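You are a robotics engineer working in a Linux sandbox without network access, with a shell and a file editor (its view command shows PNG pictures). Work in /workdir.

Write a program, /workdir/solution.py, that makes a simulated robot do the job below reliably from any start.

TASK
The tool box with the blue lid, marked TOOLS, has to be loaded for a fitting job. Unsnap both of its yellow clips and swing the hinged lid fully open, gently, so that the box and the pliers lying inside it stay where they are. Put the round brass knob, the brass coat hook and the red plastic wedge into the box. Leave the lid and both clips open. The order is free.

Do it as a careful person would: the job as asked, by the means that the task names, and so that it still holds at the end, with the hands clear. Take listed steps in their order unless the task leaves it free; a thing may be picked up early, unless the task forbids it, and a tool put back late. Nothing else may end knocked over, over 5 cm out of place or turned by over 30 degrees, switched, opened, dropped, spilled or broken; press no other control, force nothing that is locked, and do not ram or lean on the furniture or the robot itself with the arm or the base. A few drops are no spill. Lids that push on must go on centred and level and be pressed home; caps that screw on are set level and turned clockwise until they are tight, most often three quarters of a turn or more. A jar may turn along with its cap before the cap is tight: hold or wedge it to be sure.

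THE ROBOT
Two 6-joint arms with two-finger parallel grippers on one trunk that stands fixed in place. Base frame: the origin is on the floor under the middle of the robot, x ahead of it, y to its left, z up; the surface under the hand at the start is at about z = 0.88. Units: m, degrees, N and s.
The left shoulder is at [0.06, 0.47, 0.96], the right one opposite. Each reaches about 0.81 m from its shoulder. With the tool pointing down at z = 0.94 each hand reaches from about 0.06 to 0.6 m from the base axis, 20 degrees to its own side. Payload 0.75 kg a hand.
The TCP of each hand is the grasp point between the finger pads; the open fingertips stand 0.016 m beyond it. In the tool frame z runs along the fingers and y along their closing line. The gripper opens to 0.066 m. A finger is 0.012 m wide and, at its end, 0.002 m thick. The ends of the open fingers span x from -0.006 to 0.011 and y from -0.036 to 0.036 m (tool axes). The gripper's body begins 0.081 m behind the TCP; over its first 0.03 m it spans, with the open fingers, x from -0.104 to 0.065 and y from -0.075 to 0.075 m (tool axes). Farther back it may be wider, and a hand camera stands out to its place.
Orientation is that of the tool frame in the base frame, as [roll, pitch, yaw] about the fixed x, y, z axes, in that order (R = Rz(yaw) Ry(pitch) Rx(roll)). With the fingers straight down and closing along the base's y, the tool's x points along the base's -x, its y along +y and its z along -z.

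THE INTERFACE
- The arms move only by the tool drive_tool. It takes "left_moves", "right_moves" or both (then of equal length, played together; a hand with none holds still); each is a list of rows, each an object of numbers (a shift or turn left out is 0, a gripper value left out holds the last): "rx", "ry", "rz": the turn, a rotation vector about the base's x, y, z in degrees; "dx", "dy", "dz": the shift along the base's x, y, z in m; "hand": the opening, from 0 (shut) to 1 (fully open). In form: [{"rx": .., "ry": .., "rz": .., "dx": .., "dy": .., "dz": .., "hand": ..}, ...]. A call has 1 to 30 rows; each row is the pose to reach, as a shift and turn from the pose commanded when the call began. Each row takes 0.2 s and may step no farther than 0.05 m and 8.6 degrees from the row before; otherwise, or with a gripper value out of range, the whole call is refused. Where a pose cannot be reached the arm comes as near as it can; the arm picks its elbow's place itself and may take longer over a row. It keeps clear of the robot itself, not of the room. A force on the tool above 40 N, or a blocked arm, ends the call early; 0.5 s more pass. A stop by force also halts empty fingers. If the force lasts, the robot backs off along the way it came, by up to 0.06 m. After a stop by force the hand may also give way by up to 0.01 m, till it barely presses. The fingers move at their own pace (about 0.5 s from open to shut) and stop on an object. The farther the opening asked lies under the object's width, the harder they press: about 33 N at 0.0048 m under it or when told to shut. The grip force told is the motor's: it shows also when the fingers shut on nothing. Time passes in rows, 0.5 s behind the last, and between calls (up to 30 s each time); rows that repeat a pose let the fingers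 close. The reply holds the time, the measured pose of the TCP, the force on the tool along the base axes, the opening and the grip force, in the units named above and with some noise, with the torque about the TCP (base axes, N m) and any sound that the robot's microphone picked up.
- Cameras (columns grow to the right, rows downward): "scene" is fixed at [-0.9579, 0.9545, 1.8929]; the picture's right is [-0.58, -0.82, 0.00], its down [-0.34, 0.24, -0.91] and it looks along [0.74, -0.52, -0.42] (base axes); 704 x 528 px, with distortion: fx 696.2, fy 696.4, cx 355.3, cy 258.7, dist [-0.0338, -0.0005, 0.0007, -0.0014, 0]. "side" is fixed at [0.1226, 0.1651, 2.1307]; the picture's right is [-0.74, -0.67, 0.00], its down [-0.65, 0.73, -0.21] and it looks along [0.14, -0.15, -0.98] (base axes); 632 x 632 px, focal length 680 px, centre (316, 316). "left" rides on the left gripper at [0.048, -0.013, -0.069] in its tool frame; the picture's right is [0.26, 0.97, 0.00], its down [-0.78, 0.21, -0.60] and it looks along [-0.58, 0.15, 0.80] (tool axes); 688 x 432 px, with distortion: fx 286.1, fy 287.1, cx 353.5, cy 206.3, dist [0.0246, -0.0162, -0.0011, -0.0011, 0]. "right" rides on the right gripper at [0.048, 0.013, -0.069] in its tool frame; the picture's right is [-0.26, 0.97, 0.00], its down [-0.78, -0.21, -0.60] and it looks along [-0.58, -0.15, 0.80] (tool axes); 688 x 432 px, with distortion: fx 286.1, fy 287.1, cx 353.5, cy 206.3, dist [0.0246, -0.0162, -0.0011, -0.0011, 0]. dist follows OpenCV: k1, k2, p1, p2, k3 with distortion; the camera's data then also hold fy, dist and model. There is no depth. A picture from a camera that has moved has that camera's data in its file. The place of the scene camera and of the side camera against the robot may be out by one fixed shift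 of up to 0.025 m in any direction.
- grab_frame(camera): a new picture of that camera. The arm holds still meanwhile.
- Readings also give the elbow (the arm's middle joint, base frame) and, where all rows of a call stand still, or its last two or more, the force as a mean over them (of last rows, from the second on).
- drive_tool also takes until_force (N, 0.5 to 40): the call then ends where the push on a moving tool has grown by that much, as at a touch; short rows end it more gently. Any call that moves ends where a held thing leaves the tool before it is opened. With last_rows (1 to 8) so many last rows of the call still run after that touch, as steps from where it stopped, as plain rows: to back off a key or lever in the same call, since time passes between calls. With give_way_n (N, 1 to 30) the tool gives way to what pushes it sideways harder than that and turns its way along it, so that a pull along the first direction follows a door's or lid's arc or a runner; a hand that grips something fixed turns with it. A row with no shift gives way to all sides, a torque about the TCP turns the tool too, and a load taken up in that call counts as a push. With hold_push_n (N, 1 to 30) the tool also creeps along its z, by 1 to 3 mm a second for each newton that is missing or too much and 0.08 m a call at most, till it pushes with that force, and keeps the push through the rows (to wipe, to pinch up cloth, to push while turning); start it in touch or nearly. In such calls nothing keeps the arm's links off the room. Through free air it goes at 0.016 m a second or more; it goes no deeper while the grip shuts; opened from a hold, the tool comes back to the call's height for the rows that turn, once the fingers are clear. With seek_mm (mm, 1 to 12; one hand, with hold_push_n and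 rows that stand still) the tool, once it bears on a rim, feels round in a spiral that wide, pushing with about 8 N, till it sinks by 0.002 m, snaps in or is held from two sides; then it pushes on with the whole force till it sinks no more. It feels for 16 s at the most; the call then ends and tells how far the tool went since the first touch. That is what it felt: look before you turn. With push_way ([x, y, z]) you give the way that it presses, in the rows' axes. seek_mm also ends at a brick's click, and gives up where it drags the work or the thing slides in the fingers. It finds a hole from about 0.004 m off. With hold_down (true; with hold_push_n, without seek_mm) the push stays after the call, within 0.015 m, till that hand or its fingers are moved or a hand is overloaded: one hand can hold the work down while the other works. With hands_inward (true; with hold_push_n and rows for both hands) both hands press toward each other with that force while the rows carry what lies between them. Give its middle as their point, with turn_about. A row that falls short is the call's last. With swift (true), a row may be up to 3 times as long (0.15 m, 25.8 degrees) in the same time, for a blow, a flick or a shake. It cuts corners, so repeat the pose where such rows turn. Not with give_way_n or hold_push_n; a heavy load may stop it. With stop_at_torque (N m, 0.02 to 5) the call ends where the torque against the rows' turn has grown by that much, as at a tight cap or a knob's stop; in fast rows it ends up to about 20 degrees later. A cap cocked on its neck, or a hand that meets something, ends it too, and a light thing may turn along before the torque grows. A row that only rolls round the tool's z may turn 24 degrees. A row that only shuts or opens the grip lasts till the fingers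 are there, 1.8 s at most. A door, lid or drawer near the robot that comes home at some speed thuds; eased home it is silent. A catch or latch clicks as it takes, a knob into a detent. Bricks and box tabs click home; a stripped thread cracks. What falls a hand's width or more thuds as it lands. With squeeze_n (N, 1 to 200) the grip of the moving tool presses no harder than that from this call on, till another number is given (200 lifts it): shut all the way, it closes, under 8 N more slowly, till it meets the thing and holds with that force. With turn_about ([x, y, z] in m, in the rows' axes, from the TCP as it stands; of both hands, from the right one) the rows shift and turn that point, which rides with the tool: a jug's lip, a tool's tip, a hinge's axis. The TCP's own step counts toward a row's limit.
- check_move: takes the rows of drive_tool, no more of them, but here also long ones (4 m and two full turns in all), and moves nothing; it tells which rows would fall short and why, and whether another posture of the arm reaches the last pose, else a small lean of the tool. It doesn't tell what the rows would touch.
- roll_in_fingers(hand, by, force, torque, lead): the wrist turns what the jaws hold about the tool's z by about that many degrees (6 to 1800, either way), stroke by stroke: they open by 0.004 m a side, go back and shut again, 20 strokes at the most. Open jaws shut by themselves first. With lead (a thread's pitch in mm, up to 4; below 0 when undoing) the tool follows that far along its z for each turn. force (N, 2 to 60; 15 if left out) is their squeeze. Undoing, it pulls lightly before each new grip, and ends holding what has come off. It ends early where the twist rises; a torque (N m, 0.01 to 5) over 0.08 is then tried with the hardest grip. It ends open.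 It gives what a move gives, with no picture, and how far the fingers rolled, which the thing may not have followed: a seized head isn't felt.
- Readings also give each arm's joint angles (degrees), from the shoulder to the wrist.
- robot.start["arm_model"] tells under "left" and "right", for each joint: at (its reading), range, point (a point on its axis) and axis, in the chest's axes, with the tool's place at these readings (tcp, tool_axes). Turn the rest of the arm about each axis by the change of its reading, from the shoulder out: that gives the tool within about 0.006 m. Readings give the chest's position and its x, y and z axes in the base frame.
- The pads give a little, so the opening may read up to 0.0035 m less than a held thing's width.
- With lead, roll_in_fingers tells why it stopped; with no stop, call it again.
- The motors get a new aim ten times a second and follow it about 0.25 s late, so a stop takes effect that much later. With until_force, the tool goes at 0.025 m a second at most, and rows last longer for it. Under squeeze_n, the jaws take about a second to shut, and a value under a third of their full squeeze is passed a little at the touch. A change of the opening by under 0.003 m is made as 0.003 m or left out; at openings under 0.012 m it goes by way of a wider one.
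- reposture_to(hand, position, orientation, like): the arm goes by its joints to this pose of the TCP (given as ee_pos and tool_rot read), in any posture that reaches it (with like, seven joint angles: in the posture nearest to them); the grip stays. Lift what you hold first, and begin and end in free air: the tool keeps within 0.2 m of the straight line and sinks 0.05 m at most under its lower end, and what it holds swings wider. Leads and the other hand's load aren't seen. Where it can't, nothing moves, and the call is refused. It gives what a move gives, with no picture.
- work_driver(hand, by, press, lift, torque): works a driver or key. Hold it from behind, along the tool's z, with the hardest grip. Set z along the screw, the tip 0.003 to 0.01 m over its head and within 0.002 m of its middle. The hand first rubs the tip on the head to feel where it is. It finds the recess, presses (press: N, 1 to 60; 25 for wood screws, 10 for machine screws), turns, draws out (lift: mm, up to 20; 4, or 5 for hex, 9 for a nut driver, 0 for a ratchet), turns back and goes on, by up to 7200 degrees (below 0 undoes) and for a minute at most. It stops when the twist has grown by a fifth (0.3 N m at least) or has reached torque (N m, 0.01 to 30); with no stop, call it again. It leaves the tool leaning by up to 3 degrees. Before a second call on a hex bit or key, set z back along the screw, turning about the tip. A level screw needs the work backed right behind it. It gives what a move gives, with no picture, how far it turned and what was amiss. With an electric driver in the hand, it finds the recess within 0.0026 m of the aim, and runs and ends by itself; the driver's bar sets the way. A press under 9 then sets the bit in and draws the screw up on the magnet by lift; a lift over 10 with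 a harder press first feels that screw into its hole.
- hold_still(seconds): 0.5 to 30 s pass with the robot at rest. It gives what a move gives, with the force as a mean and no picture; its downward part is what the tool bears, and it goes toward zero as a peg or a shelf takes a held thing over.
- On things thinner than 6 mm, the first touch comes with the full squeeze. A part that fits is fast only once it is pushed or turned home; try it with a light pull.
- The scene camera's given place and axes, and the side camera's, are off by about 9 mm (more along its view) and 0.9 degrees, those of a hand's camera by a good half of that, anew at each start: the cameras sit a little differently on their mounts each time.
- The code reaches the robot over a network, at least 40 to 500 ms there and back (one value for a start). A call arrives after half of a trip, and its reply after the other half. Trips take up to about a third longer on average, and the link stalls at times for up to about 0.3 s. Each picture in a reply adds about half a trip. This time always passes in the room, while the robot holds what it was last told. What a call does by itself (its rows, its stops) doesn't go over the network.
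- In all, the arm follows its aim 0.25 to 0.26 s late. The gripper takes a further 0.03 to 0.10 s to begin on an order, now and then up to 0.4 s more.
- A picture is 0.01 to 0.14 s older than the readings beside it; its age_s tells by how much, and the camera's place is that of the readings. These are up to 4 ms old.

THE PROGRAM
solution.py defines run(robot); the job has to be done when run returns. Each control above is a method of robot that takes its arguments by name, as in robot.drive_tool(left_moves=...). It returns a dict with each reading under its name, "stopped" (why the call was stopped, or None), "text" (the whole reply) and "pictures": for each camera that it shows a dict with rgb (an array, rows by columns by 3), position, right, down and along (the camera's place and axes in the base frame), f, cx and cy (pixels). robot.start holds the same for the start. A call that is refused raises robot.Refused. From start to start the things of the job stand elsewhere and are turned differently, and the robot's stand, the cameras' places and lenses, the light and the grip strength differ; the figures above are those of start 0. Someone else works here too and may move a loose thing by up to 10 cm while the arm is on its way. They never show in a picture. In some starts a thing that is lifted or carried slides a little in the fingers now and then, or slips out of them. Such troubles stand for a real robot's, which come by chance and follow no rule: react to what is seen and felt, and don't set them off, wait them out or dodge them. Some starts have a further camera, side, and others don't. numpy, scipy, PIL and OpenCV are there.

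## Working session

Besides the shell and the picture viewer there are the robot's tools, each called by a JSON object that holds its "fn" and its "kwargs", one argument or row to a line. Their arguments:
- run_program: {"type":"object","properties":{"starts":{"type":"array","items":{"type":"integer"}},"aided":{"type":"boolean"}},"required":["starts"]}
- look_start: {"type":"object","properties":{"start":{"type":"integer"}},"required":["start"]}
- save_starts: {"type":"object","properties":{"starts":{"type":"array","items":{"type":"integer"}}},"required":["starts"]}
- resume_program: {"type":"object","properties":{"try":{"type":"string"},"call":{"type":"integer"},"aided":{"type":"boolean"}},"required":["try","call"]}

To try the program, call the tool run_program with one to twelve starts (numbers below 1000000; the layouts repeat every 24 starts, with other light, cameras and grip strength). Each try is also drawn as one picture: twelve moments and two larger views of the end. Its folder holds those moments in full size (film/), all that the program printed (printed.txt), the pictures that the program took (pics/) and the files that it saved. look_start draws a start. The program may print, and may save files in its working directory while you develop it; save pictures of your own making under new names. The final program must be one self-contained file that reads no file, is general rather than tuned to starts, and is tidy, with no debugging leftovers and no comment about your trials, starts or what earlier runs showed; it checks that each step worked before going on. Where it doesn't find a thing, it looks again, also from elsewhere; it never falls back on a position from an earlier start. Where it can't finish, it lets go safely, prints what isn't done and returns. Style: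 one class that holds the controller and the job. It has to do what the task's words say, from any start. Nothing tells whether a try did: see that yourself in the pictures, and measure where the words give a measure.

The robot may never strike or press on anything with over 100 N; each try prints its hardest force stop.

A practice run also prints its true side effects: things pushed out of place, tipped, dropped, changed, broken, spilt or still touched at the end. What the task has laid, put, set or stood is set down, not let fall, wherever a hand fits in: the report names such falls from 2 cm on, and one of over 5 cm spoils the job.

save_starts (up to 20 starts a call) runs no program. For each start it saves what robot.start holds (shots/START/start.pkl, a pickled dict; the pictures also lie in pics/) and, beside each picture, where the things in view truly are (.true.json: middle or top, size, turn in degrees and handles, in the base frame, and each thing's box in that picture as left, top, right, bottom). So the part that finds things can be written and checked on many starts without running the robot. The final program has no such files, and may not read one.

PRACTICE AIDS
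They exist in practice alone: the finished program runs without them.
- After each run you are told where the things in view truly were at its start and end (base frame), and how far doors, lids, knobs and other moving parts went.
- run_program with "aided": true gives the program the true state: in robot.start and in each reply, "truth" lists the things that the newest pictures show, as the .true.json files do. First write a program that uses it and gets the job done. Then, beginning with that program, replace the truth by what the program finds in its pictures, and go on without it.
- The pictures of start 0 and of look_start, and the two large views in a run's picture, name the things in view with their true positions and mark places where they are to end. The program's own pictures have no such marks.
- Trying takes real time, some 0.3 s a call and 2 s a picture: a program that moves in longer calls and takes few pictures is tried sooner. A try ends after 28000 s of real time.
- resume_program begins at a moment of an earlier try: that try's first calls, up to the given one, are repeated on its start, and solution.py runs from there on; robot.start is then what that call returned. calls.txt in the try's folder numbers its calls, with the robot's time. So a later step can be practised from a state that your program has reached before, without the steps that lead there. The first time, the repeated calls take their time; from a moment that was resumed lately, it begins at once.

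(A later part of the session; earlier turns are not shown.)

```bash
cd /workdir; cat src/f_job.py src/g_run.py
```

```text
    # ---------------------------------------------------------------- the box

    def view_clip(self, side, distance):
        origin, axes = self.box_frame()
        return self.look(origin + axes @ [-0.135, side * 0.11, 0.145], axes @ [0.7, 0, -1], distance, [SIDES[side]])

    def inspect_clip(self, side):
        """Looks at a clip, notes its angle and corrects the place of the box."""
        for distance in (0.15, 0.15, 0.25):
            view = self.view_clip(side, distance)
            if view and self.find_box([view], side):
                return
        raise RuntimeError("a clip could not be seen")

    def open_clip(self, side):
        """Takes a clip by its fin and turns it until its bar is off the lid."""
        hand = SIDES[side]
        self.inspect_clip(side)
        for _ in range(3):
            if self.clips[side] > CLIP_OPEN - 10 * DEG:
                return
            origin, axes = self.box_frame()
            tcp, back = origin + axes @ [FIN_FRONT - 0.006, side * CLIP_PIVOT[1], CLIP_PIVOT[2]], -axes[:, 0]
            start = self.clips[side] if self.clips[side] > 8 * DEG else 0
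            tools = axes @ turn(0, -side * np.linspace(start, CLIP_OPEN + 10 * DEG, 11)) @ frame(X, Z)
            self.travel(hand, self.inverse(hand, tcp + APPROACH * back, tools[0]))
            self.grip(hand, 0.035)
            for gap in (APPROACH, 0.012):
                self.slide(hand, tcp + gap * back, tools[0])
                self.settle(hand, tcp + gap * back, tools[0])
            for _ in range(3):
                self.slide(hand, tcp, tools[0])
                width = self.grip(hand, 0)
                if 0.002 < width < 0.011:
                    # Drawing back a little keeps the soft arm from shoving the box toward the drawers.
                    self.drive({hand: self.inverse(hand, tcp + 0.002 * back, tools[1:]) + self.trim[hand]})
                    self.clips[side], tools = CLIP_OPEN, tools[::-1]
                    break
                self.grip(hand, 0.035)
                tcp = tcp + 0.006 * (back if width > 0.01 else -back)
            self.grip(hand, 0.035)
            self.slide(hand, tcp + 0.06 * back, tools[0])
            self.grip(hand, FULL_OPENING)
            self.inspect_clip(side)
        if self.clips[side] <= CLIP_OPEN - 10 * DEG:
            raise RuntimeError(f"the {hand} clip did not open")

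    def inspect_lid(self, hand):
        for distance in (0.2, 0.2, 0.3):
            origin, axes = self.box_frame()
            view = self.look(origin + axes @ [0, 0, 0.24], axes @ [1, 0, -0.5], distance, [hand])
            maps = self.evidence([view] if view else [], "blue")
            angle = self.best_angle(maps, self.lid_parts)
            if self.agreement(maps, self.lid_parts(angle), 5000) > 0.6:
                self.lid = min(angle, LID_OPEN)
                return
        raise RuntimeError("the lid could not be seen")

    def inspect_box(self):
        """Finds the open box anew, as it may have been pushed; what lies in it has gone along."""
        before, contents = self.box, {name: found for name, found in self.found.items() if self.in_box(found[1])}
        for distance in (0.15, 0.2, 0.25):
            views = [view for side in SIDES if (view := self.view_clip(side, distance))]
            if self.find_box(views):
                for name, (rest, place) in contents.items():
                    self.found[name] = rest, self.box + turn(2, self.box[2] - before[2]) @ (place - before)
                return
        raise RuntimeError("the box could not be seen")

    def lifting_pose(self, angle, tool, gap=None):
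        """The TCP with which the upper fingertip bears under the lid's tab; a gap keeps it off the tab."""
        radius = 0.2165 + 0.006 * np.clip((angle / DEG - 55) / 20, 0, 1)
        depth = min(TAB_STEP, LID_OPENING * np.cos(angle)) if gap is None else -gap
        origin, axes = self.lid_frame(angle)
        return origin + axes @ [-radius, 0, depth] - TIP * tool[:, 2] - (LID_OPENING / 2 + 0.001) * Z

    def open_lid(self):
        """Raises the lid on a fingertip and eases it back against its stop, or the drawers if they come first."""
        self.box = np.mean(self.sightings, axis=0)
        hand, (hinge, axes) = "left" if self.box[1] > 0 else "right", self.lid_frame(0)
        room = np.arcsin(np.clip((self.wall - hinge[0] - LID_THICKNESS) / TAB_RADIUS, -1, 1))
        top = min(LID_OPEN + 2 * DEG, 91.2 * DEG + room)
        if self.lid:
            self.inspect_lid(hand)
        start = min(self.lid, top - 12 * DEG) if self.lid > 6 * DEG else 0
        tool, back = axes @ frame(X, Y if hand == "left" else -Y), -axes[:, 0]
        tcp = self.lifting_pose(start, tool, gap=0.005)
        self.travel(hand, self.inverse(hand, tcp + APPROACH * back, tool))
        self.grip(hand, LID_OPENING)
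        for gap in (APPROACH, 0):
            self.slide(hand, tcp + gap * back, tool)
            self.settle(hand, tcp + gap * back, tool)
        angles = np.r_[np.arange(start + 5 * DEG, top - 12 * DEG, 6 * DEG), top - 10 * DEG]
        self.trim[hand], self.lid = np.zeros(6), top
        self.drive({hand: [self.inverse(hand, self.lifting_pose(angle, tool), tool) for angle in angles]}, step=0.012)
        with contextlib.suppress(RuntimeError):
            self.slide(hand, self.lifting_pose(top, tool), tool, step=0.002)
        self.slide(hand, self.pose(hand)[0] + 0.06 * back + 0.005 * Z, tool)
        self.grip(hand, FULL_OPENING)
        self.inspect_lid(hand)
        if self.lid < top - 10 * DEG:
            raise RuntimeError("the lid is not fully open")

    # ---------------------------------------------------------------- the things

    def hold_pose(self, name, hold, back=0.0):
        origin, axes = self.thing_frame(self.found[name][1])
        return origin + axes @ (hold["tcp"] - back * hold["axes"][:, 2]), axes @ hold["axes"]

    def take(self, name, hold):
        """Comes down on a thing, watching it, and grasps it or presses on it; returns how far above plan it did."""
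        hand = hold["hand"]
        self.travel(hand, self.inverse(hand, *self.hold_pose(name, hold, APPROACH)))
        for back in (APPROACH, 0.018):
            self.slide(hand, *self.hold_pose(name, hold, back))
            self.settle(hand, *self.hold_pose(name, hold, back))
            if not self.track(hand, name):
                raise RuntimeError(f"the {name} is no longer where it was")
            if not hold["width"]:
                self.grip(hand, 0)
                break
        tcp, tool = self.hold_pose(name, hold)
        self.slide(hand, tcp, tool, step=0.006)
        if hold["touch"]:
            self.touch_down(hand, tcp, tool)
        if hold["width"]:
            if abs(self.grip(hand, 0) - hold["width"]) > 0.006:
                raise RuntimeError(f"the {name} was not grasped well")
            self.held = name, hold
            self.load[hand] = np.c_[hold["load"], np.full(len(hold["load"]), 0.001)]
        return self.pose(hand)[0][2] - tcp[2]

    def check_grasp(self):
        name, hold = self.held
        if self.width(hold["hand"]) < 0.003:
            raise RuntimeError(f"the {name} slipped from the fingers")

    def release(self, name, hold):
        """Opens the fingers just enough, and notes where the thing then lies."""
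        hand = hold["hand"]
        tcp, tool = self.pose(hand)
        axes = tool @ hold["axes"].T
        place = np.r_[(tcp - axes @ hold["tcp"])[:2], np.arctan2(axes[1, 0], axes[0, 0])]
        self.found[name] = self.found[name][0], place
        self.held, self.load[hand] = None, np.zeros((0, 4))
        self.grip(hand, self.width(hand) + 2 * RELEASE)

    def shift(self, name, plan):
        """Moves a thing over the bench, just clear of it or drawn along under the fingertips."""
        hold, hand = plan["hold"], plan["hold"]["hand"]
        rise = self.take(name, hold) + (0.012 if hold["width"] else -0.006)
        tcps = plan["tcps"] + self.hold_pose(name, hold)[0] - plan["tcps"][0] + rise * Z
        self.drive({hand: self.inverse(hand, tcps, plan["axes"])[:-1] + self.trim[hand]}, step=0.01)
        if hold["width"]:
            self.slide(hand, tcps[-2] - 0.011 * Z, plan["axes"][-1], step=0.005)
        self.release(name, hold)
        self.slide(hand, plan["tcps"][-1], plan["axes"][-1])
        self.grip(hand, FULL_OPENING)

    def put_in(self, name, plan):
        """Carries a thing into the box and sets it down; tells whether it is then seen to lie there."""
        hold, hand, tcps, tools = plan["hold"], plan["hold"]["hand"], plan["tcps"], plan["axes"]
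        path = self.inverse(hand, tcps, tools)
        bottom = tcps[0] + self.take(name, hold) * Z
        self.slide(hand, *self.hold_pose(name, hold, APPROACH))
        self.check_grasp()
        self.travel(hand, path[-1])
        self.settle(hand, tcps[-1], tools[-1], within=0.003)
        self.check_grasp()
        self.drive({hand: path[-2:0:-1] + self.trim[hand]}, step=0.015)
        near = bottom + 0.3 * (tcps[1] - tcps[0])
        self.slide(hand, near, tools[0])
        with contextlib.suppress(RuntimeError):
            self.settle(hand, near, tools[0], within=0.003)
            self.slide(hand, bottom, tools[0], step=0.005)
        if self.pose(hand)[0][2] > near[2]:
            raise RuntimeError(f"the {name} could not be lowered onto the floor of the box")
        self.release(name, hold)
        self.drive({hand: path[1:] + self.trim[hand]}, step=0.015)
        self.grip(hand, FULL_OPENING)
        return self.track(hand, name)

    def let_go(self):
        """After a failed step: sets down what is still held, where it was taken, and gets the hands clear."""
        if self.held:
            name, hold = self.held
            hand = hold["hand"]
            if self.width(hand) > 0.003:
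                self.back_off(hand)
                self.travel(hand, self.inverse(hand, *self.hold_pose(name, hold, APPROACH)))
                self.slide(hand, *self.hold_pose(name, hold, 0.002), step=0.008)
            self.release(name, hold)
        for hand in HANDS:
            if abs(self.target[hand] - REST).max() > 1 * DEG:
                self.grip(hand, self.width(hand) + 2 * RELEASE)
                self.back_off(hand)
                self.grip(hand, FULL_OPENING)

    def stow(self, name):
        """Gets a thing into the box; one that lies awkwardly is first shifted on the bench."""
        shifts = 0
        for _ in range(9):
            self.locate(name)
            if self.in_box(self.found[name][1]):
                return
            plans = [self.landing(name, self.holds(hand, name)) for hand in 2 * HANDS]
            plan = min(plans, key=lambda plan: plan["price"])
            detour = self.shifting(name) if plan["price"] > HANDY and shifts < 4 else plan
            try:
                if detour["price"] < min(plan["price"] - 0.5, BARRED):
                    shifts += 1
                    self.shift(name, detour)
                elif plan["price"] < BARRED and self.put_in(name, plan):
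                    return
            except RuntimeError as trouble:
                print(f"Trying again, as {trouble}.")
                self.let_go()
                self.inspect_box()
        raise RuntimeError(f"the {name} could not be set down in it")

    # ---------------------------------------------------------------- the job

    def get_bearings(self):
        """Calibrates the arms, and finds the box and what stands and lies round it."""
        for scatter in (0, 3 * DEG, 3 * DEG):
            views = self.survey(scatter)
            if self.calibrate(views):
                self.balance(views)
                if self.find_box(views):
                    break
        else:
            raise RuntimeError("the tool box was not found")
        self.find_cups(views)
        for name in LOAD:
            if name not in self.found:
                self.attempt(f"the {name}", self.locate, name,
                             self.peaks(self.thing_evidence(views, name), BENCH + 0.008, 0.04, 3))

    def attempt(self, what, step, *arguments):
        """Tries a step up to three times, getting the hands clear after each failure; tells whether it worked."""
        for failures in range(4):
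            try:
                if failures or self.held:
                    self.let_go()
                if failures < 3:
                    step(*arguments)
                    return True
            except Exception as trouble:
                print(f"Trouble with {what}: {trouble}.")
        return False

    def run(self):
        undone = ["the left clip", "the right clip", "the lid", *(f"the {name}" for name in LOAD)]

        def do(what, step, *arguments):
            if self.attempt(what, step, *arguments):
                undone.remove(what)
            return what not in undone

        if (self.attempt("the first look", self.get_bearings)
                and do("the left clip", self.open_clip, 1) and do("the right clip", self.open_clip, -1)
                and (do("the lid", self.open_lid) or self.lid > LID_CLEAR)
                and self.attempt("the pliers", self.locate, "pliers", [self.box[:2]])):
            # What lies on the side that the box stands away from goes first, while there is a choice of spots.
            sides = {name: (place[1] - self.box[1]) * self.box[1] for name, (_, place) in self.found.items()}
            for name in sorted(LOAD, key=lambda name: sides.get(name, 1) > 0):
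                do(f"the {name}", self.stow, name)
        for hand in HANDS:
            self.attempt(f"the {hand} arm", self.park, hand)
        print(f"Not done: {', '.join(undone)}." if undone else "The box is open and loaded.")


def run(robot):
    ToolBoxJob(robot).run()
```

```bash
cd /workdir; cat src/d_see.py
```

```text
    # ---------------------------------------------------------------- seeing

    def silhouette(self, view, parts):
        """The pixels that convex parts cover in a view."""
        if "place" not in view:
            view["place"], axes = self.camera(view)
            view["projection"] = axes @ view["lens"].T
        mask = np.zeros(view["rgb"].shape[:2], np.uint8)
        for part in parts:
            points = (part - view["place"]) @ view["projection"]
            ahead = points[:, 2] > 0.01
            if not ahead.all():
                front, back = points[ahead, None], points[~ahead]
                cut = front + (back - front) * (front[..., 2:] - 0.01) / (front - back)[..., 2:]
                points = np.vstack([points[ahead], cut.reshape(-1, 3)])
            if len(points):
                outline = cv2.convexHull((16 * points[:, :2] / points[:, 2:]).astype(np.int32))
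                cv2.fillConvexPoly(mask, outline, 1, shift=4)
        return mask

    def fingers(self, view):
        tcp, axes = self.forward(view["hand"], view["motors"] + self.error[view["hand"]][:6])[:2]
        finger = np.vstack([grid((-0.009, 0.013), (-0.003, 0.005), (TIP + 0.003,)),
                            grid((-0.009, 0.022), (-0.003, 0.051), (-0.075,))]) + Y * view["opening"] / 2
        return [tcp + finger * [1, side, 1] @ axes.T for side in (1, -1)]

    def drawer_fronts(self):
        return grid((self.wall + 0.02, 3), (-3, 3), (BENCH, 3))

    @staticmethod
    def chroma(view):
        red, green, blue = np.moveaxis(np.log(cv2.GaussianBlur(view["rgb"].astype(np.float32), (0, 0), 0.8) + 8), -1, 0)
        return np.dstack([red - green, blue - green])

    def balance(self, views):
        """Takes each camera's white from the labels of the drawers."""
        labels = grid((self.wall,), (-0.6, 0.4), (BENCH + 0.05, BENCH + 0.45))
        for hand in HANDS:
            samples = []
            for view in (view for view in views if view["hand"] == hand):
                dimmest = view["rgb"].min(2)
                shown = (self.silhouette(view, [labels]) > 0) & (view["rgb"].max(2) < 250)
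                samples.append(self.chroma(view)[shown & (dimmest > 0.6 * np.percentile(dimmest, 99))])
            self.white[hand] = np.median(np.vstack(samples), axis=0)

    def evidence(self, views, colour, screens=()):
        """For each view, how each pixel speaks for (1) or against (-1) a colour; 0 where something hides it."""
        maps = []
        for view in views:
            chroma = self.chroma(view) - self.white[view["hand"]]
            tests = [(chroma @ np.float32(weights) - threshold) / soft for *weights, threshold, soft in COLOURS[colour]]
            hidden = self.silhouette(view, [*screens, *self.fingers(view)])
            maps.append((view, np.clip(np.min(tests, axis=0), -1, 1) * (1 - hidden)))
        return maps

    def tally(self, maps, parts):
        """Over the parts' silhouettes: the sum of the evidence and the count of pixels that give any."""
        total = count = 0.0
        for view, evidence in maps:
            mask = self.silhouette(view, parts)
            left, top, width, height = cv2.boundingRect(mask)
            covered = evidence[top:top + height, left:left + width] * mask[top:top + height, left:left + width]
            total, count = total + covered.sum(), count + np.count_nonzero(covered)
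        return total, count

    def agreement(self, maps, parts, least=60):
        """From -1 to 1: how well the pixels under the parts have their colour; near 0 if too few show."""
        total, count = self.tally(maps, parts)
        return total / max(count, least)

    @staticmethod
    def peaks(maps, height, size, count):
        """The places on a level where the views agree best on a patch of about that size."""
        xs, ys = np.arange(0.15, 0.75, 0.004), np.arange(-1.0, 0.8, 0.004)
        points = np.dstack([*np.meshgrid(xs, ys, indexing="ij"), np.full((len(xs), len(ys)), height)])
        total, seen = np.zeros((2, len(xs), len(ys)), np.float32)
        for view, evidence in maps:
            pixels = ((points - view["place"]) @ view["projection"]).astype(np.float32)
            pixels = np.where(pixels[..., 2:] > 0.01, pixels[..., :2] / np.maximum(pixels[..., 2:], 0.01), -9)
            level = cv2.dilate(cv2.remap(evidence, pixels, None, cv2.INTER_LINEAR), np.ones((3, 3)))
            total, seen = total + level, seen + (level != 0)
        patches = cv2.GaussianBlur(np.maximum(total / (seen + 0.5), 0), (0, 0), size / 0.012)
        tops = np.argwhere((patches == cv2.dilate(patches, np.ones((11, 11)))) & (patches > 0.02))
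        return [points[i, j, :2] for i, j in sorted(tops, key=lambda top: -patches[tuple(top)])[:count]]

    @staticmethod
    def climb(merit, start, steps, rounds=4):
        """A pattern search for the best values near the start."""
        best, value = np.array(start, float), merit(start)
        for moves in (np.diag(steps) / 2 ** k for k in range(rounds)):
            for _ in range(8):
                before = value
                for move in (*moves, *-moves):
                    tried = merit(best + move)
                    if tried > value:
                        best, value = best + move, tried
                if value == before:
                    break
        return best, value

    def lid_parts(self, angle, box=None):
        origin, axes = self.lid_frame(angle, box)
        return [origin + corners(part) @ axes.T for part in LID]

    def clip_parts(self, side, angle, box=None):
        origin, axes = self.box_frame(box)
        return [origin + (CLIP_PIVOT * [1, side, 1] + corners(part) @ turn(0, side * angle)) @ axes.T for part in CLIP]

    def find_box(self, views, side=None):
        """Places the box by its lid and clips, and reads the clip on that side; tells whether the views agree."""
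        blue, yellow = self.evidence(views, "blue"), self.evidence(views, "yellow")
        starts = [self.box] if self.sightings else [(*spot, 0) for spot in self.peaks(blue, BENCH + HEIGHT, 0.2, 2)]
        clips = dict(self.clips)

        def clip_parts(box):
            return [part for key in ([side] if side else clips) for part in self.clip_parts(key, clips[key], box)]

        def merit(box):
            return self.tally(blue, self.lid_parts(self.lid, box))[0] + 2 * self.tally(yellow, clip_parts(box))[0]

        for box in starts:
            for _ in range(2):
                if side:
                    clips[side] = self.best_angle(yellow, lambda angle: self.clip_parts(side, angle, box))
                box = self.climb(merit, box, [0.016, 0.016, 4 * DEG], 6)[0]
            if (self.agreement(blue, self.lid_parts(self.lid, box)) > 0.6
                    and self.agreement(yellow, clip_parts(box), 600) > (0.3 if side else -0.3)):
                self.box, self.clips = box, clips
                self.sightings = [box] + [old for old in self.sightings if np.linalg.norm((old - box)[:2]) < 0.015]
                return True
        return False

    def best_angle(self, maps, parts):
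        return max(np.arange(0, 105) * DEG, key=lambda angle: self.tally(maps, parts(angle))[0])

    def find_cups(self, views):
        self.cups = []
        for colour in ("blue", "yellow"):
            maps = self.evidence(views, colour, self.screens())
            for place in self.peaks(maps, BENCH + 0.05, 0.1, 2):
                place = self.climb(lambda at: self.tally(maps, [CUP[0] + [*at, BENCH]])[0], place, [0.016, 0.016])[0]
                if self.agreement(maps, [CUP[0] + [*place, BENCH]], 1) > -0.3:
                    self.cups.append(place)
                    break

    def screens(self):
        """Whatever hides the bench or the floor of the box."""
        return ([self.drawer_fronts()] + [corners(cuboid, 0.004) for cuboid in self.box_blocks()]
                + [CUP[0] * 1.2 + [*place, BENCH - 0.006] for place in self.cups])

    def in_box(self, place):
        origin, axes = self.box_frame()
        x, y = (place[:2] - origin[:2]) @ axes[:2, :2]
        return abs(x) < HALF_DEPTH and abs(y) < HALF_LENGTH

    def thing_frame(self, place):
        return np.array([*place[:2], BENCH + WALL * self.in_box(place)]), turn(2, place[2])

    def thing_parts(self, name, rest, place):
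        origin, axes = self.thing_frame(np.asarray(place))
        return [origin + part @ axes.T for part in THINGS[name][1][rest][0]]

    def thing_blocks(self, name):
        rest, place = self.found[name]
        return [block(part.min(0), part.max(0), *self.thing_frame(place)) for part in THINGS[name][1][rest][0]]

    def bulk(self, name):
        """Points over the upper and lower face of the cuboid round a thing, in its own frame."""
        points = np.vstack(THINGS[name][1][self.found[name][0]][0])
        return points.min(0) + grid(np.linspace(0, 1, 7), np.linspace(0, 1, 4), (0, 1)) * np.ptp(points, axis=0)

    def fit_thing(self, maps, name, spot):
        """How much a thing can explain near a spot, with its way of lying and its place."""
        fits = []
        for rest, (parts, _) in enumerate(THINGS[name][1]):
            def merit(place):
                return self.tally(maps, self.thing_parts(name, rest, place))[0]

            middle = np.mean([part.mean(0) for part in parts], axis=0)
            rough = [self.climb(merit, (*(spot - (turn(2, yaw) @ middle)[:2]), yaw), [0.01, 0.01, 12 * DEG], 2)
                     for yaw in np.arange(0, 360, 24) * DEG]
            starts = [start for start, _ in sorted(rough, key=lambda fit: -fit[1])[:4]]
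            for start in (*starts, starts[0] + [0, 0, np.pi]):
                place, value = self.climb(merit, start, [0.002, 0.002, 3 * DEG], 3)
                fits.append((value * (0.92 if rest else 1), name, rest, place))
        return max(fits, key=lambda fit: fit[0])

    def shows(self, maps, name, rest, place, share, agreement):
        """Whether a view shows that share of a thing at a place, from near enough and with that agreement."""
        (view, evidence), parts = maps[0], self.thing_parts(name, rest, place)
        points = (np.vstack(parts) - view["place"]) @ view["projection"]
        pixels = points[:, :2] / np.maximum(points[:, 2:], 0.01)
        framed = ((pixels > 0) & (pixels < evidence.shape[::-1])).all(1).mean()
        total, count = self.tally(maps, parts)
        return (points[:, 2].max() < 0.42 and framed * count > share * self.silhouette(view, parts).sum()
                and total > (0.1 if self.in_box(place) else agreement) * count)

    def thing_evidence(self, views, name):
        others = [cuboid for other in self.found if other != name for cuboid in self.thing_blocks(other)]
        return self.evidence(views, THINGS[name][0], self.screens() + [corners(cuboid, 0.004) for cuboid in others])

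    def recognise(self, view, name):
        """Notes what a view clearly shows of a thing's colour; returns the spots that it leaves unclear."""
        maps, unclear = self.thing_evidence([view], name), []
        for spot in self.peaks(maps, BENCH + 0.008, 0.04, 3):
            if name not in self.found:
                fits = [self.fit_thing(maps, other, spot) for other in THINGS if THINGS[other][0] == THINGS[name][0]
                        and (other == name or other not in self.found or not self.in_box(self.found[other][1]))]
                _, best, rest, place = max(fits, key=lambda fit: fit[0])
                if self.shows(maps, best, rest, place, share=0.8, agreement=0.55):
                    self.found[best] = rest, place
                else:
                    unclear.append(spot)
        return unclear

    def track(self, hand, name):
        """Corrects a thing's place from a new view; tells whether it is still about where it was."""
        maps, (rest, before) = self.thing_evidence([self.view(hand)], name), self.found[name]
        steps = [0.003, 0.003, 0 if THINGS[name][1][rest][1][5] else 3 * DEG]
        place = self.climb(lambda at: self.tally(maps, self.thing_parts(name, rest, at))[0], before, steps)[0]
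        if not self.shows(maps, name, rest, place, share=0.4, agreement=0.3):
            return False
        self.found[name] = rest, place
        return np.linalg.norm((place - before) * [1, 1, 0.06]) < 0.015

    def locate(self, name, spots=()):
        """Finds a thing: where it was last, at the given spots, or else anywhere on the bench or in the box."""
        spots = [*([self.found.pop(name)[1][:2]] if name in self.found else []), *spots]
        wider = [*grid(self.wall - np.array([0.26, 0.09]), np.arange(-0.75, 0.6, 0.16)),
                 *(self.box[:2] + grid((0.02,), (-0.12, 0, 0.12)))]
        wider.sort(key=lambda spot: np.linalg.norm(spot - [*spots, self.box[:2]][0]))
        tried = []
        while spots or wider:
            spot, distance = (spots.pop(0), 0.1) if spots else (wider.pop(0), 0.22)
            if distance < 0.2:
                if sum(np.linalg.norm(spot - earlier) < 0.03 for earlier in tried) > 1 or len(tried) > 12:
                    continue
                tried.append(spot)
            view = self.look(np.r_[spot, BENCH + 0.012], -Z, distance)
            if view:
                spots += self.recognise(view, name)
            if name in self.found:
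                return
        raise RuntimeError(f"the {name} was not found")
```

```bash
cd /workdir; cat src/a_things.py src/c_cal.py src/e_plan.py; cat dev/ph.py; cat dev/rec2.py
```

```text
def corners(cuboid, margin=0.0):
    middle, axes, half = cuboid
    return middle + grid(*[(-1, 1)] * 3) * (half + margin) @ axes.T


def lathe(*profile):
    """The convex parts of a round body, from (radius, height) along its axis."""
    rings = [turn(2, np.arange(12) * 30 * DEG) @ [radius, 0, height] for radius, height in profile]
    return [np.vstack(pair) for pair in zip(rings, rings[1:])]


def bent_rod(radius, *bends):
    ball = radius * unit(np.delete(grid(*[(-1, 0, 1)] * 3), 13, axis=0))
    return [np.vstack([a + ball, b + ball]) for a, b in zip(bends, bends[1:])]


def resting(parts, axis=0, degrees=0):
    """The parts turned over and set on the ground."""
    parts = [part @ turn(axis, degrees * DEG).T for part in parts]
    return [part - Z * np.vstack(parts)[:, 2].min() for part in parts]


# Shapes are lists of convex parts.
LID = [block([-0.204, -0.197, 0.003], [-0.007, 0.197, 0.015]), block([-0.228, -0.039, 0.01], [-0.204, 0.039, 0.015])]
CLIP = [block([-0.004, -0.006, -0.034], [0.005, 0.006, 0.056]), block([-0.02, -0.002, -0.03], [-0.003, 0.002, 0.023]),
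        block([-0.003, -0.006, 0.05], [0.013, 0.006, 0.055])]
CUP = lathe((0.04, 0), (0.05, 0.08))
KNOB = lathe((0.0125, 0), (0.0145, 0.004), (0.005, 0.0135), (0.0045, 0.022), (0.0085, 0.025))
HOOK = [corners(block([-0.0265, -0.0255, 0], [0.0315, -0.0225, 0.016]))] + bent_rod(
    0.0045, (0.0075, -0.022, 0.007), (-0.018, -0.003, 0.005), (-0.023, 0.0085, 0.005),
    (-0.018, 0.0145, 0.0045), (0, 0.0155, 0.0045))
WEDGE = [np.array([[x, y, z] for y in (-0.021, 0.021)
                   for x, z in ((-0.045, 0), (-0.045, 0.015), (0.045, 0.002), (0.045, 0))])]
PLIERS = [np.array([[0.02, -0.015, 0], [0.093, 0.015, 0.016]])] + [part for side in (1, -1) for part in bent_rod(
    0.0065, (-0.08, side * 0.021, 0.0065), (-0.03, side * 0.0205, 0.0065), (0.012, side * 0.014, 0.0065))]
# Each thing's colour and the ways it can lie, each with its grasp, which closes along y: x, y and height of
# the contact, height of the fingertips, width, whether it is round seen from above, and its height there.
THINGS = {
    "wedge": ("red", [(WEDGE, (-0.012, 0, 0.006, 0.0005, 0.042, False, 0.01)),
                      (resting(WEDGE, 0, 90), (-0.02, -0.006, 0.03, 0.02, 0.012, False, 0.042))]),
    "coat hook": ("brass", [(HOOK, (-0.008, -0.003, 0.006, 0.0, 0.045, False, 0.007)),
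                            ([part * [1, -1, 1] for part in HOOK], (-0.008, 0.003, 0.006, 0.0, 0.045, False, 0.007)),
                            (resting(HOOK, 0, 94), (-0.012, -0.006, 0.04, 0.022, 0.009, False, 0.045))]),
    "knob": ("brass", [(KNOB, (0, 0, 0.024, 0.012, 0.018, True, 0.024)),
                       (resting(KNOB, 1, 106), (0.004, 0, 0.014, 0.003, 0.03, False, 0.028)),
                       (resting(KNOB, 1, 180), (0, 0, 0.02, 0.008, 0.03, True, 0.024))]),
    "pliers": ("red", [(PLIERS, None)])}
# A colour passes tests on log(red / green) and log(blue / green) against white: weights, threshold, softness.
COLOURS = {"blue": [(-1, 1, 0.35, 0.15)], "red": [(1, 0.5, 0.45, 0.2)],
           "yellow": [(-1.4, -1, 0.45, 0.2), (1, 0, 0.0, 0.05)], "brass": [(-1.4, -1, 0.14, 0.07), (1, 0, -0.03, 0.05)]}

    # ---------------------------------------------------------------- cameras

    def view(self, hand):
        """A picture of a hand camera, freed of distortion, with the camera's nominal place on the tool."""
        picture = self.robot.grab_frame(camera=hand)["pictures"][hand]
        lens = np.array([[picture["f"], 0, picture["cx"]], [0, picture.get("fy", picture["f"]), picture["cy"]], Z])
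        rgb = np.ascontiguousarray(picture["rgb"], np.uint8)
        maps = cv2.initUndistortRectifyMap(lens, np.array(picture.get("dist", [0.0] * 5)), None, lens,
                                           rgb.shape[1::-1], cv2.CV_32FC1)
        motors = self.motors(hand)
        tcp, axes = self.forward(hand, motors)[:2]
        return {"hand": hand, "motors": motors, "lens": lens, "opening": self.width(hand),
                "rgb": cv2.remap(rgb, *maps, cv2.INTER_CUBIC, borderMode=cv2.BORDER_REPLICATE),
                "mount": (picture["position"] - tcp) @ axes,
                "mount axes": axes.T @ frame(np.array(picture["along"]), np.array(picture["right"]))}

    def camera(self, view, error=None):
        """The true place and axes of the camera that took a view."""
        error = self.error[view["hand"]] if error is None else error
        tcp, axes = self.forward(view["hand"], view["motors"] + error[:6])[:2]
        return (tcp + axes @ (view["mount"] + error[6:9]),
                axes @ Rotation.from_rotvec(error[9:]).as_matrix() @ view["mount axes"])

    @staticmethod
    def matches(views):
        """Features that two views share: the views' numbers and the two rays in camera axes."""
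        sift, features, shared = cv2.SIFT_create(900, contrastThreshold=0.02), [], []
        for view in views:
            grey = cv2.cvtColor(view["rgb"], cv2.COLOR_RGB2GRAY)
            bright = cv2.medianBlur(grey, 9) > 0.35 * np.percentile(grey, 95)
            points, looks = sift.detectAndCompute(grey, cv2.erode(bright.astype(np.uint8), np.ones((7, 7))))
            if len(points) > 20:
                pixels = np.array([(*point.pt, 1) for point in points]) - [0.25, 0.25, 0]
                features.append((unit(pixels @ np.linalg.inv(view["lens"]).T), np.sqrt(looks / looks.sum(1)[:, None])))
            else:
                features.append(None)
        for i, j in itertools.combinations([k for k, found in enumerate(features) if found], 2):
            unlike = 1 - features[i][1] @ features[j][1].T
            best, two = unlike.argmin(1), np.partition(unlike, 1, axis=1)[:, :2]
            good = (unlike.argmin(0)[best] == np.arange(len(best))) & (two[:, 0] < 0.6 * two[:, 1])
            shared.append(np.c_[np.tile([i, j], (good.sum(), 1)), features[i][0][good], features[j][0][best[good]]])
        shared = np.vstack(shared)
        return shared[:, :2].astype(int).T, shared[:, 2:].reshape(-1, 2, 3).transpose(1, 0, 2)

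    def calibrate(self, views):
        """Finds each arm's errors, such that shared features' rays meet, and the drawers; tells whether it did."""
        pairs, rays = self.matches(views)
        spread = np.tile(ERROR_SPREAD, 2)

        def meet(scaled):
            errors = dict(zip(HANDS, (scaled * spread).reshape(2, 12)))
            places, axes = map(np.array, zip(*(self.camera(view, errors[view["hand"]]) for view in views)))
            (a, b), base = apply(axes[pairs], rays), places[pairs[1]] - places[pairs[0]]
            normal = np.cross(a, b)
            miss = (normal * base).sum(1) / np.sqrt((np.cross(a, base) ** 2 + np.cross(b, base) ** 2).sum(1) + 1e-9)
            depths = [(np.cross(base, ray) * normal).sum(1) / ((normal ** 2).sum(1) + 1e-9) for ray in (b, a)]
            return miss, np.array(depths), places[pairs[0]] + depths[0][:, None] * a

        scaled = np.zeros(24)
        for tolerance in np.geomspace(3 * DEG, 0.07 * DEG, 22):
            miss, depths, points = meet(scaled)
            near = (depths.min(0) > 0.1) & (depths.max(0) < 1.0) & (points[:, 2] > BENCH - 0.1)
            weight = near / (tolerance * (1 + (miss / (2 * tolerance)) ** 2)) * 0.4
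            slope = np.array([meet(scaled + 1e-4 * e)[0] - miss for e in np.eye(24)]).T / 1e-4 * weight[:, None]
            scaled -= np.linalg.solve(slope.T @ slope + np.eye(24), slope.T @ (miss * weight) + scaled)
        self.error = dict(zip(HANDS, (scaled * spread).reshape(2, 12)))
        good = near & (abs(miss) < 3 * tolerance)
        self.wall = np.median(points[good & (points[:, 2] > BENCH + 0.02), 0]) - HANDLE_DEPTH
        return good.sum() > 400

    def survey(self, scatter):
        """Looks round with both hands, from postures that stray from the usual ones by up to that angle."""
        views = [self.view(hand) for hand in HANDS]
        for posture in SURVEY + self.random.uniform(-scatter, scatter, SURVEY.shape):
            self.drive({hand: [posture * MIRROR[hand]] for hand in HANDS}, FULL_OPENING)
            views += [self.view(hand) for hand in HANDS]
        self.drive({hand: [REST] for hand in HANDS})
        return views

    def look(self, target, way, distance, hands=None):
        """A view of a point, along about that way and from that far or somewhat more; None if no arm gets one."""
        for hand in hands or sorted(HANDS, key=lambda hand: abs(self.shoulder[hand][1] - target[1])):
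            ways, far = unit(unit(way) + self.random.normal(0, 0.25, (2000, 3))), self.random.uniform(0, 0.14, 2000)
            axes = frame(ways, self.random.normal(size=(2000, 3)))
            tcps = target - (distance + far)[:, None] * (axes @ [-0.15, 0, 1])
            postures, eyes = self.inverse(hand, tcps, axes), tcps + axes @ [0.048, 0, -0.069]
            sight = eyes[:, None] + (target - eyes)[:, None] * np.linspace(0, 0.88, 24)[:, None]
            effort = np.linalg.norm(postures - self.posture(hand), axis=1)
            cost = 3 * np.arccos(ways @ unit(way)) + 15 * far + 0.4 * effort
            usable = np.flatnonzero(self.slack(postures) > 4 * DEG)
            usable = usable[self.clearance(hand, postures[usable], self.room_blocks() + self.box_blocks()) > 0.03]
            usable = usable[distance_to(self.box_blocks(), sight[usable]).min(1) > 0.01]
            if len(usable):
                self.travel(hand, postures[usable[cost[usable].argmin()]])
                return self.view(hand)
        return None

    # ---------------------------------------------------------------- planning

    def strain(self, hand, name, tcps, tools, opening):
        """The price of paths, on which a thing is handled, for coming near the joint limits or anything else."""
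        paths, blocks = self.inverse(hand, tcps, tools), self.room_blocks(without=name) + self.box_blocks()
        cost = price((8 * DEG - self.slack(paths).min(1)) / (6.5 * DEG), abs(np.diff(paths, axis=1)).max((1, 2)))
        usable = cost < BARRED + 4
        gap = self.clearance(hand, paths[usable].reshape(-1, 6), blocks, opening, tips_down=True)
        cost[usable] += price((0.022 - gap.reshape(-1, paths.shape[1]).min(1)) / 0.016)
        return cost + 3 * BARRED * ~usable

    def holds(self, hand, name, place=None, press=False):
        """The ways to grasp a thing, or to press on it, the cheapest first; TCP and tool axes are in its frame."""
        rest, place = self.found[name][0], self.found[name][1] if place is None else place
        x, y, height, tips, width, is_round, top = THINGS[name][1][rest][1]
        if press:
            height, tips, width = top, top, 0.0
        spin, tilt = DEG * grid(range(0, 360, 20 if is_round or press else 180), range(-50, 51, 5)).T
        tools = turn(2, spin) @ turn(1, tilt) @ DOWN
        depth = (height - tips - 0.006 * abs(np.sin(tilt))) / np.cos(tilt)
        tcps = [x, y, height] + (depth - TIP)[:, None] * tools[..., 2]
        origin, axes = self.thing_frame(place)
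        points = origin + (tcps[:, None] - tools[:, None, :, 2] * [[0], [APPROACH]]) @ axes.T
        cost = self.strain(hand, name, points, (axes @ tools)[:, None], 0 if press else FULL_OPENING) + 0.3 * abs(tilt)
        cost += 6 * price(1 - self.inverse(hand, points[:, 0], axes @ tools)[:, 2] / STRETCHED)
        loads = (self.bulk(name) - tcps[:, None]) @ tools
        return [{"price": cost[i], "hand": hand, "tilt": tilt[i], "tcp": tcps[i], "axes": tools[i], "width": width,
                 "load": loads[i], "touch": press or tips < 0.005} for i in np.argsort(cost) if cost[i] < BARRED]

    def landing(self, name, holds):
        """The best of the holds for setting a thing down on a free spot in the box, with the way up from there."""
        if not holds:
            return {"price": 9 * BARRED}
        hand, width, (origin, axes) = holds[0]["hand"], holds[0]["width"], self.box_frame()
        blocks, middle = self.room_blocks(without=name) + self.box_blocks(), self.bulk(name)[:, 2].mean()
        prices, tilts, loads = (np.array([hold[key] for hold in holds]) for key in ("price", "tilt", "load"))
        # What is sought: the palm's place in the box, the tool's turn, and its lean on the way up.
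        lowest = np.array([-0.025, -0.14, -2 * np.pi, -25 * DEG, -20 * DEG, 0])
        highest = np.array([0.025, 0.14, 2 * np.pi, 25 * DEG, 20 * DEG, 40 * DEG])

        def rate(chosen, values):
            x, y, yaw, pitch, roll, lean = values.T
            tool = turn(2, yaw) @ turn(0, roll) @ turn(1, tilts[chosen] + pitch) @ DOWN
            heights = (loads[chosen] @ flip(tool))[..., 2]
            tips = tool[:, 2] @ grid((-0.006, 0.006), (-width / 2, width / 2), (TIP,)).T
            hang = np.minimum(heights.min(1), tips.min(1))
            tcp = origin + np.c_[x, y, WALL + 0.002 - hang] @ axes.T + tool @ [0.02, 0, 0.11] * [1, 1, 0]
            rise = np.linspace(0, HEIGHT + 0.03, 5)[:, None]
            tcps = tcp[:, None] + rise * (tool[..., 2] / tool[:, 2:, 2])[:, None]
            leaning = unit(np.cross(Z, self.shoulder[hand] - tcp)) * lean[:, None]
            leaning = leaning[:, None] * [[0], [0], [0], [0.5], [1]]
            tools = Rotation.from_rotvec(leaning.reshape(-1, 3)).as_matrix().reshape(-1, 5, 3, 3) @ tool[:, None]
            cost = prices[chosen] + self.strain(hand, name, tcps, tools, width + 2 * RELEASE)
            usable = cost < 3 * BARRED
            points = tcps[usable, :, None] + loads[chosen][usable, None] @ flip(tools[usable])
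            points[:, 0, :, 2] = BENCH + 2 * WALL
            across, along, up = np.moveaxis(abs((points - origin) @ axes), -1, 0)
            inside = np.maximum(np.minimum(HALF_DEPTH - across, HALF_LENGTH - along) - WALL, up - HEIGHT).min((1, 2))
            cost[usable] += price((0.018 - inside) / 0.012, (0.015 - distance_to(blocks, points).min((1, 2))) / 0.013)
            drop = heights.mean(1) - hang - middle
            return cost + price(drop / 0.016, pitch ** 2 / 0.3, roll ** 2 / 0.2, lean / 2), tcps, tools

        odds = np.exp(prices.min() - prices)
        chosen = self.random.choice(len(holds), 5000, p=odds / odds.sum())
        values = self.random.uniform(lowest, highest, (5000, 6))
        for spread in np.geomspace(0.15, 0.01, 10):
            ranked = np.argsort(rate(chosen, values)[0])
            kinds = np.round(values[ranked, 2] % (2 * np.pi) / 0.3) + 100 * np.round(values[ranked, 1] / 0.1)
            best = ranked[np.sort(np.unique(kinds, return_index=True)[1])][:int(160 * spread) + 1]
            copies = np.tile(best, 700 // len(best))
            varied = np.arange(len(copies)) >= len(best)
            noise = self.random.normal(0, spread, (len(copies), 6)) * [0.06, 0.12, 2, 1.3, 1, 1.4]
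            chosen, values = chosen[copies], np.clip(values[copies] + varied[:, None] * noise, lowest, highest)
            swap = varied & (self.random.random(len(chosen)) < 0.4)
            wanted = tilts[chosen[swap]] + self.random.normal(0, 2 * spread, swap.sum())
            chosen[swap] = (prices + 20 * abs(tilts - wanted[:, None])).argmin(1)
        cost, tcps, tools = rate(chosen, values)
        best = cost.argmin()
        return {"price": cost[best], "hold": holds[chosen[best]], "tcps": tcps[best], "axes": tools[best]}

    def shifts(self, name, handover):
        """Sweeps (x, y, yaw) of a thing to spots round it or round the handover spot that are free and safe."""
        place = self.found[name][1]
        ends = np.vstack([self.random.normal(place, [0.08, 0.08, 50 * DEG], (150, 3)),
                          self.random.normal([*handover, place[2]], [0.012, 0.04, 70 * DEG], (200, 3))])
        ends[:, 0], ends[::4, 2] = np.maximum(ends[:, 0], handover[0]), place[2]
        sweeps = np.linspace(np.broadcast_to(place, ends.shape), ends, 7, axis=1)
        points = (sweeps * [1, 1, 0] + Z * BENCH)[:, :, None] + self.bulk(name) @ flip(turn(2, sweeps[..., 2]))
        gaps = distance_to(self.room_blocks(without=name) + self.box_blocks(), points).min(2)
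        on_bench = abs(ends[:, 1] - self.box[1]) <= max(abs(place[1] - self.box[1]), 0.45)
        return sweeps[on_bench & (gaps.min(1) >= min(gaps[0, 0] - 0.001, 0.008)) & (gaps[:, -1] > 0.015)]

    def shifting(self, name):
        """The best way to bring a thing to a handier place on the bench, carried or drawn by the fingertips."""
        place = self.found[name][1]
        # Both hands reach the handover spot, beside the box and as near the bench's edge as a thing may be set.
        handover = np.array([self.wall - BENCH_DEPTH + 0.045, self.box[1] + np.copysign(0.29, place[1] - self.box[1])])
        sweeps, moves = self.shifts(name, handover), {}
        origins, axes = sweeps * [1, 1, 0] + Z * BENCH, turn(2, sweeps[..., 2])
        length, spun = np.linalg.norm((sweeps[:, -1] - place)[:, :2], axis=1), sweeps[:, -1, 2] != place[2]
        for hand, press in itertools.product(HANDS, (False, True)):
            for hold in self.holds(hand, name, press=press)[:12]:
                tcps, tools = origins + axes @ hold["tcp"], (axes @ hold["axes"])[:, [*range(7), -1]]
                tcps = np.concatenate([tcps, tcps[:, -1:] - APPROACH * tools[:, -1:, :, 2]], axis=1)
                cost = hold["price"] + self.strain(hand, name, tcps, tools, hold["width"] + 2 * RELEASE) + 4 * length
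                for i, *move in zip(itertools.count(), cost + press * (2 + BARRED * spun), tcps, tools):
                    if move[0] < moves.get(i, {"price": BARRED})["price"]:
                        moves[i] = dict(zip(("price", "tcps", "axes"), move), hold=hold, end=sweeps[i, -1])
        # A move that only brings the thing nearer to the handover spot is the last resort.
        plans = [dict(move, price=BARRED / 2 + move["price"] + 50 * np.linalg.norm(move["end"][:2] - handover))
                 for move in moves.values()]
        for taker in HANDS:
            onward = [(move, holds) for move in moves.values() if (holds := self.holds(taker, name, move["end"]))]
            onward.sort(key=lambda pair: pair[0]["price"] + 3 * pair[1][0]["price"])
            for move, holds in onward[:2]:
                plans.append(dict(move, price=move["price"] + self.landing(name, holds)["price"]))
        return min(plans, key=lambda plan: plan["price"], default={"price": 9 * BARRED})
from p1 import *
import pickle
from scipy.ndimage import maximum_filter
# peak strengths, clipped share and ring evidence for true and false spots
def strengths(s,maps):
    xs, ys = np.arange(0.15, 0.75, 0.004), np.arange(-1.0, 0.8, 0.004)
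    points = np.dstack([*np.meshgrid(xs, ys, indexing="ij"), np.full((len(xs), len(ys)), BENCH+.008)])
    view,evidence=maps[0]
    pixels = ((points - view["place"]) @ view["projection"]).astype(np.float32)
    pixels = np.where(pixels[..., 2:] > 0.01, pixels[..., :2] / np.maximum(pixels[..., 2:], 0.01), -9)
    level = cv2.dilate(cv2.remap(evidence, pixels, None, cv2.INTER_LINEAR), np.ones((3, 3)))
    patches = cv2.GaussianBlur(np.maximum(level / ((level!=0) + 0.5), 0), (0, 0), .04 / 0.012)
    tops = np.argwhere((patches == cv2.dilate(patches, np.ones((11, 11)))) & (patches > 0.02))
    return [(points[i, j, :2],patches[i,j]) for i, j in sorted(tops, key=lambda top: -patches[tuple(top)])[:3]]
for d in sys.argv[1:]:
    s,V=load(d); s.white=V[-1]['white']
    for v in V[20:]:
        if v['tag']!='locate': continue
        s.box=v['box']; s.lid=v['lid']; s.clips=v['clips']; s.cups=v['cups']; s.found={k:x for k,x in v['found'].items() if k=='pliers'}
        m=s.thing_evidence([v],'coat hook'); out=''
        for sp,val in strengths(s,m):
            t=[n for n in('coat hook','cabinet knob') if n in v['truth'] and np.linalg.norm(sp-v['truth'][n]['centre'][:2])<.04]
            mask=s.silhouette(v,[CUP[0]*[.5,.5,.1]+[*sp,BENCH]])>0; pos=mask&(m[0][1]>0)
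            print('T' if t else 'F',t[0][:4] if t else '----','in' if s.in_box(sp) else 'on' if s.wall-.325<sp[0]<s.wall else 'off','%.2f'%val,'clip %.2f'%((v['rgb'][pos].max(1)>=250).mean() if pos.any() else 0),'dist %.2f'%np.linalg.norm(v['place']-[*sp,BENCH]),d[-8:],v['n'],sp.round(2))


import pickle,time,traceback
np.set_printoptions(precision=4, suppress=True, linewidth=200)
NM={'wedge':'levelling wedge','coat hook':'coat hook','knob':'cabinet knob','pliers':'pliers'}
class Dev(ToolBoxJob):
    def __init__(s,robot):
        ToolBoxJob.__init__(s,robot); s.nv=0; s.tags=['']; s.truth={}; s.note(robot.start); s.f=open('log.txt','w'); s.report=None; s.calls=0
    def log(s,*a): print('%6.1f'%s.state['time_s'],*a,file=s.f,flush=True)
    def note(s,r):
        for t in r.get('truth',[]):
            o=s.truth.get(t['name']); s.truth[t['name']]=t
            if o and hasattr(s,'f') and t['name'] in(*NM.values(),'tool box','parts cup','screw cup') and np.linalg.norm(np.subtract(o['centre'],t['centre']))>0.006: s.log('MOVED',t['name'],o['centre'],t['centre'],'tilt',t.get('tilt'))
    def shows(s,maps,name,rest,place,**k):
        t,c=s.tally(maps,s.thing_parts(name,rest,place)); s.report=name,rest,round(float(t/max(c,1)),2),int(c); return ToolBoxJob.shows(s,maps,name,rest,place,**k)
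    def view(s,hand):
        rb=s.robot
        class P:
            def grab_frame(_,**k): r=rb.grab_frame(**k); s.note(r); return r
        s.robot=P()
        try: v=ToolBoxJob.view(s,hand)
        finally: s.robot=rb
        d={k:x for k,x in v.items() if k in('hand','motors','lens','opening','mount','mount axes')}
        d.update(png=cv2.imencode('.png',v['rgb'])[1],tag=s.tags[-1],truth={k:t for k,t in s.truth.items() if 'drawer' not in k},error=s.error,wall=s.wall,box=s.box,lid=s.lid,clips=dict(s.clips),time=s.state['time_s'],cups=s.cups,found=dict(s.found),white=s.white)
        pickle.dump(d,open(f'view{s.nv:03d}.pkl','wb'))
        if s.nv>19: s.log('      view',s.nv,hand[0])
        s.nv+=1
        return v
    def drive(s,paths,opening=None,**o):
        try: ToolBoxJob.drive(s,paths,opening,**o)
        finally:
            extra=[x for x in s.state['text'].split('\n') if x and not x.startswith(('left','right','chest','time'))]
            for h in paths:
                if s.nv>19:
                    p=s.pose(h)[0]; w=s.forward(h,s.target[h]-s.trim[h])[0]
                    s.log('      mv',h[0],s.tags[-1],p,'err',((p-w)*1000).round(1),'F',s.state[h+'_force'],'w',s.width(h),'q',(s.posture(h)/DEG).round().astype(int).tolist(),extra or '')
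    def state_line(s):
        out=[]; T=s.truth
        def df(a,n): t=T[n]; d=np.array(a)-[*t['centre'][:2],(t['yaw']+90*(n=='tool box'))*DEG]; return np.r_[d[:2]*1000,(d[2]/DEG+180)%360-180].round(0).astype(int).tolist()
        if s.box is not None: out+=['box',s.box.round(3),df(s.box,'tool box') if 'tool box' in T else '']
        out+=['ang',[round(a/DEG) for a in(s.clips[1],s.clips[-1],s.lid)],[T['tool box '+n]['now'] for n in('left latch','right latch','lid') if 'tool box '+n in T]]
        for n,(r,p) in s.found.items(): out+=[n[:4],r,p[:2].round(3),df(p,NM[n]) if NM[n] in T else '']
        return ' '.join(map(str,out))
def wrap(name):
    f=getattr(ToolBoxJob,name)
    def g(s,*a,**k):
        s.tags.append(name); t=time.process_time(); lab=[x for x in a if isinstance(x,(str,int))]
        try: r=f(s,*a,**k)
        except Exception as e: s.log(name,lab,'RAISED',repr(e)); s.tags.pop(); raise
        s.tags.pop()
        if isinstance(r,dict) and 'price' in r:
            if 'hold' in r: s.log(name,lab,'price %.2f'%r['price'],r['hold']['hand'],'hold %.2f tilt %d w %.3f'%(r['hold']['price'],round(r['hold']['tilt']/DEG),r['hold']['width']),r['tcps'][0].round(3) if name=='landing' else r['end'],'%.1fs'%(time.process_time()-t))
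        elif name=='find_box': s.log('   find_box',lab,r,s.box.round(4) if s.box is not None else None)
        elif name in('track','recognise','find_box','calibrate'): s.log('  ',name,lab,r if name!='recognise' else len(r),str(s.report).replace('np.float32','').replace('np.float64',''),s.state_line() if name=='track' else '')
        else: s.log(name,lab,r if isinstance(r,(bool,np.bool_)) else '',s.state_line())
        return r
    setattr(Dev,name,g)
for n in 'calibrate get_bearings find_box recognise track locate inspect_clip inspect_box inspect_lid open_clip open_lid landing shifting take shift put_in let_go stow'.split(): wrap(n)
def run(robot):
    s=Dev(robot)
    try: s.run()
    except Exception: print(traceback.format_exc()[-700:])
    s.log('END',s.state_line())
```

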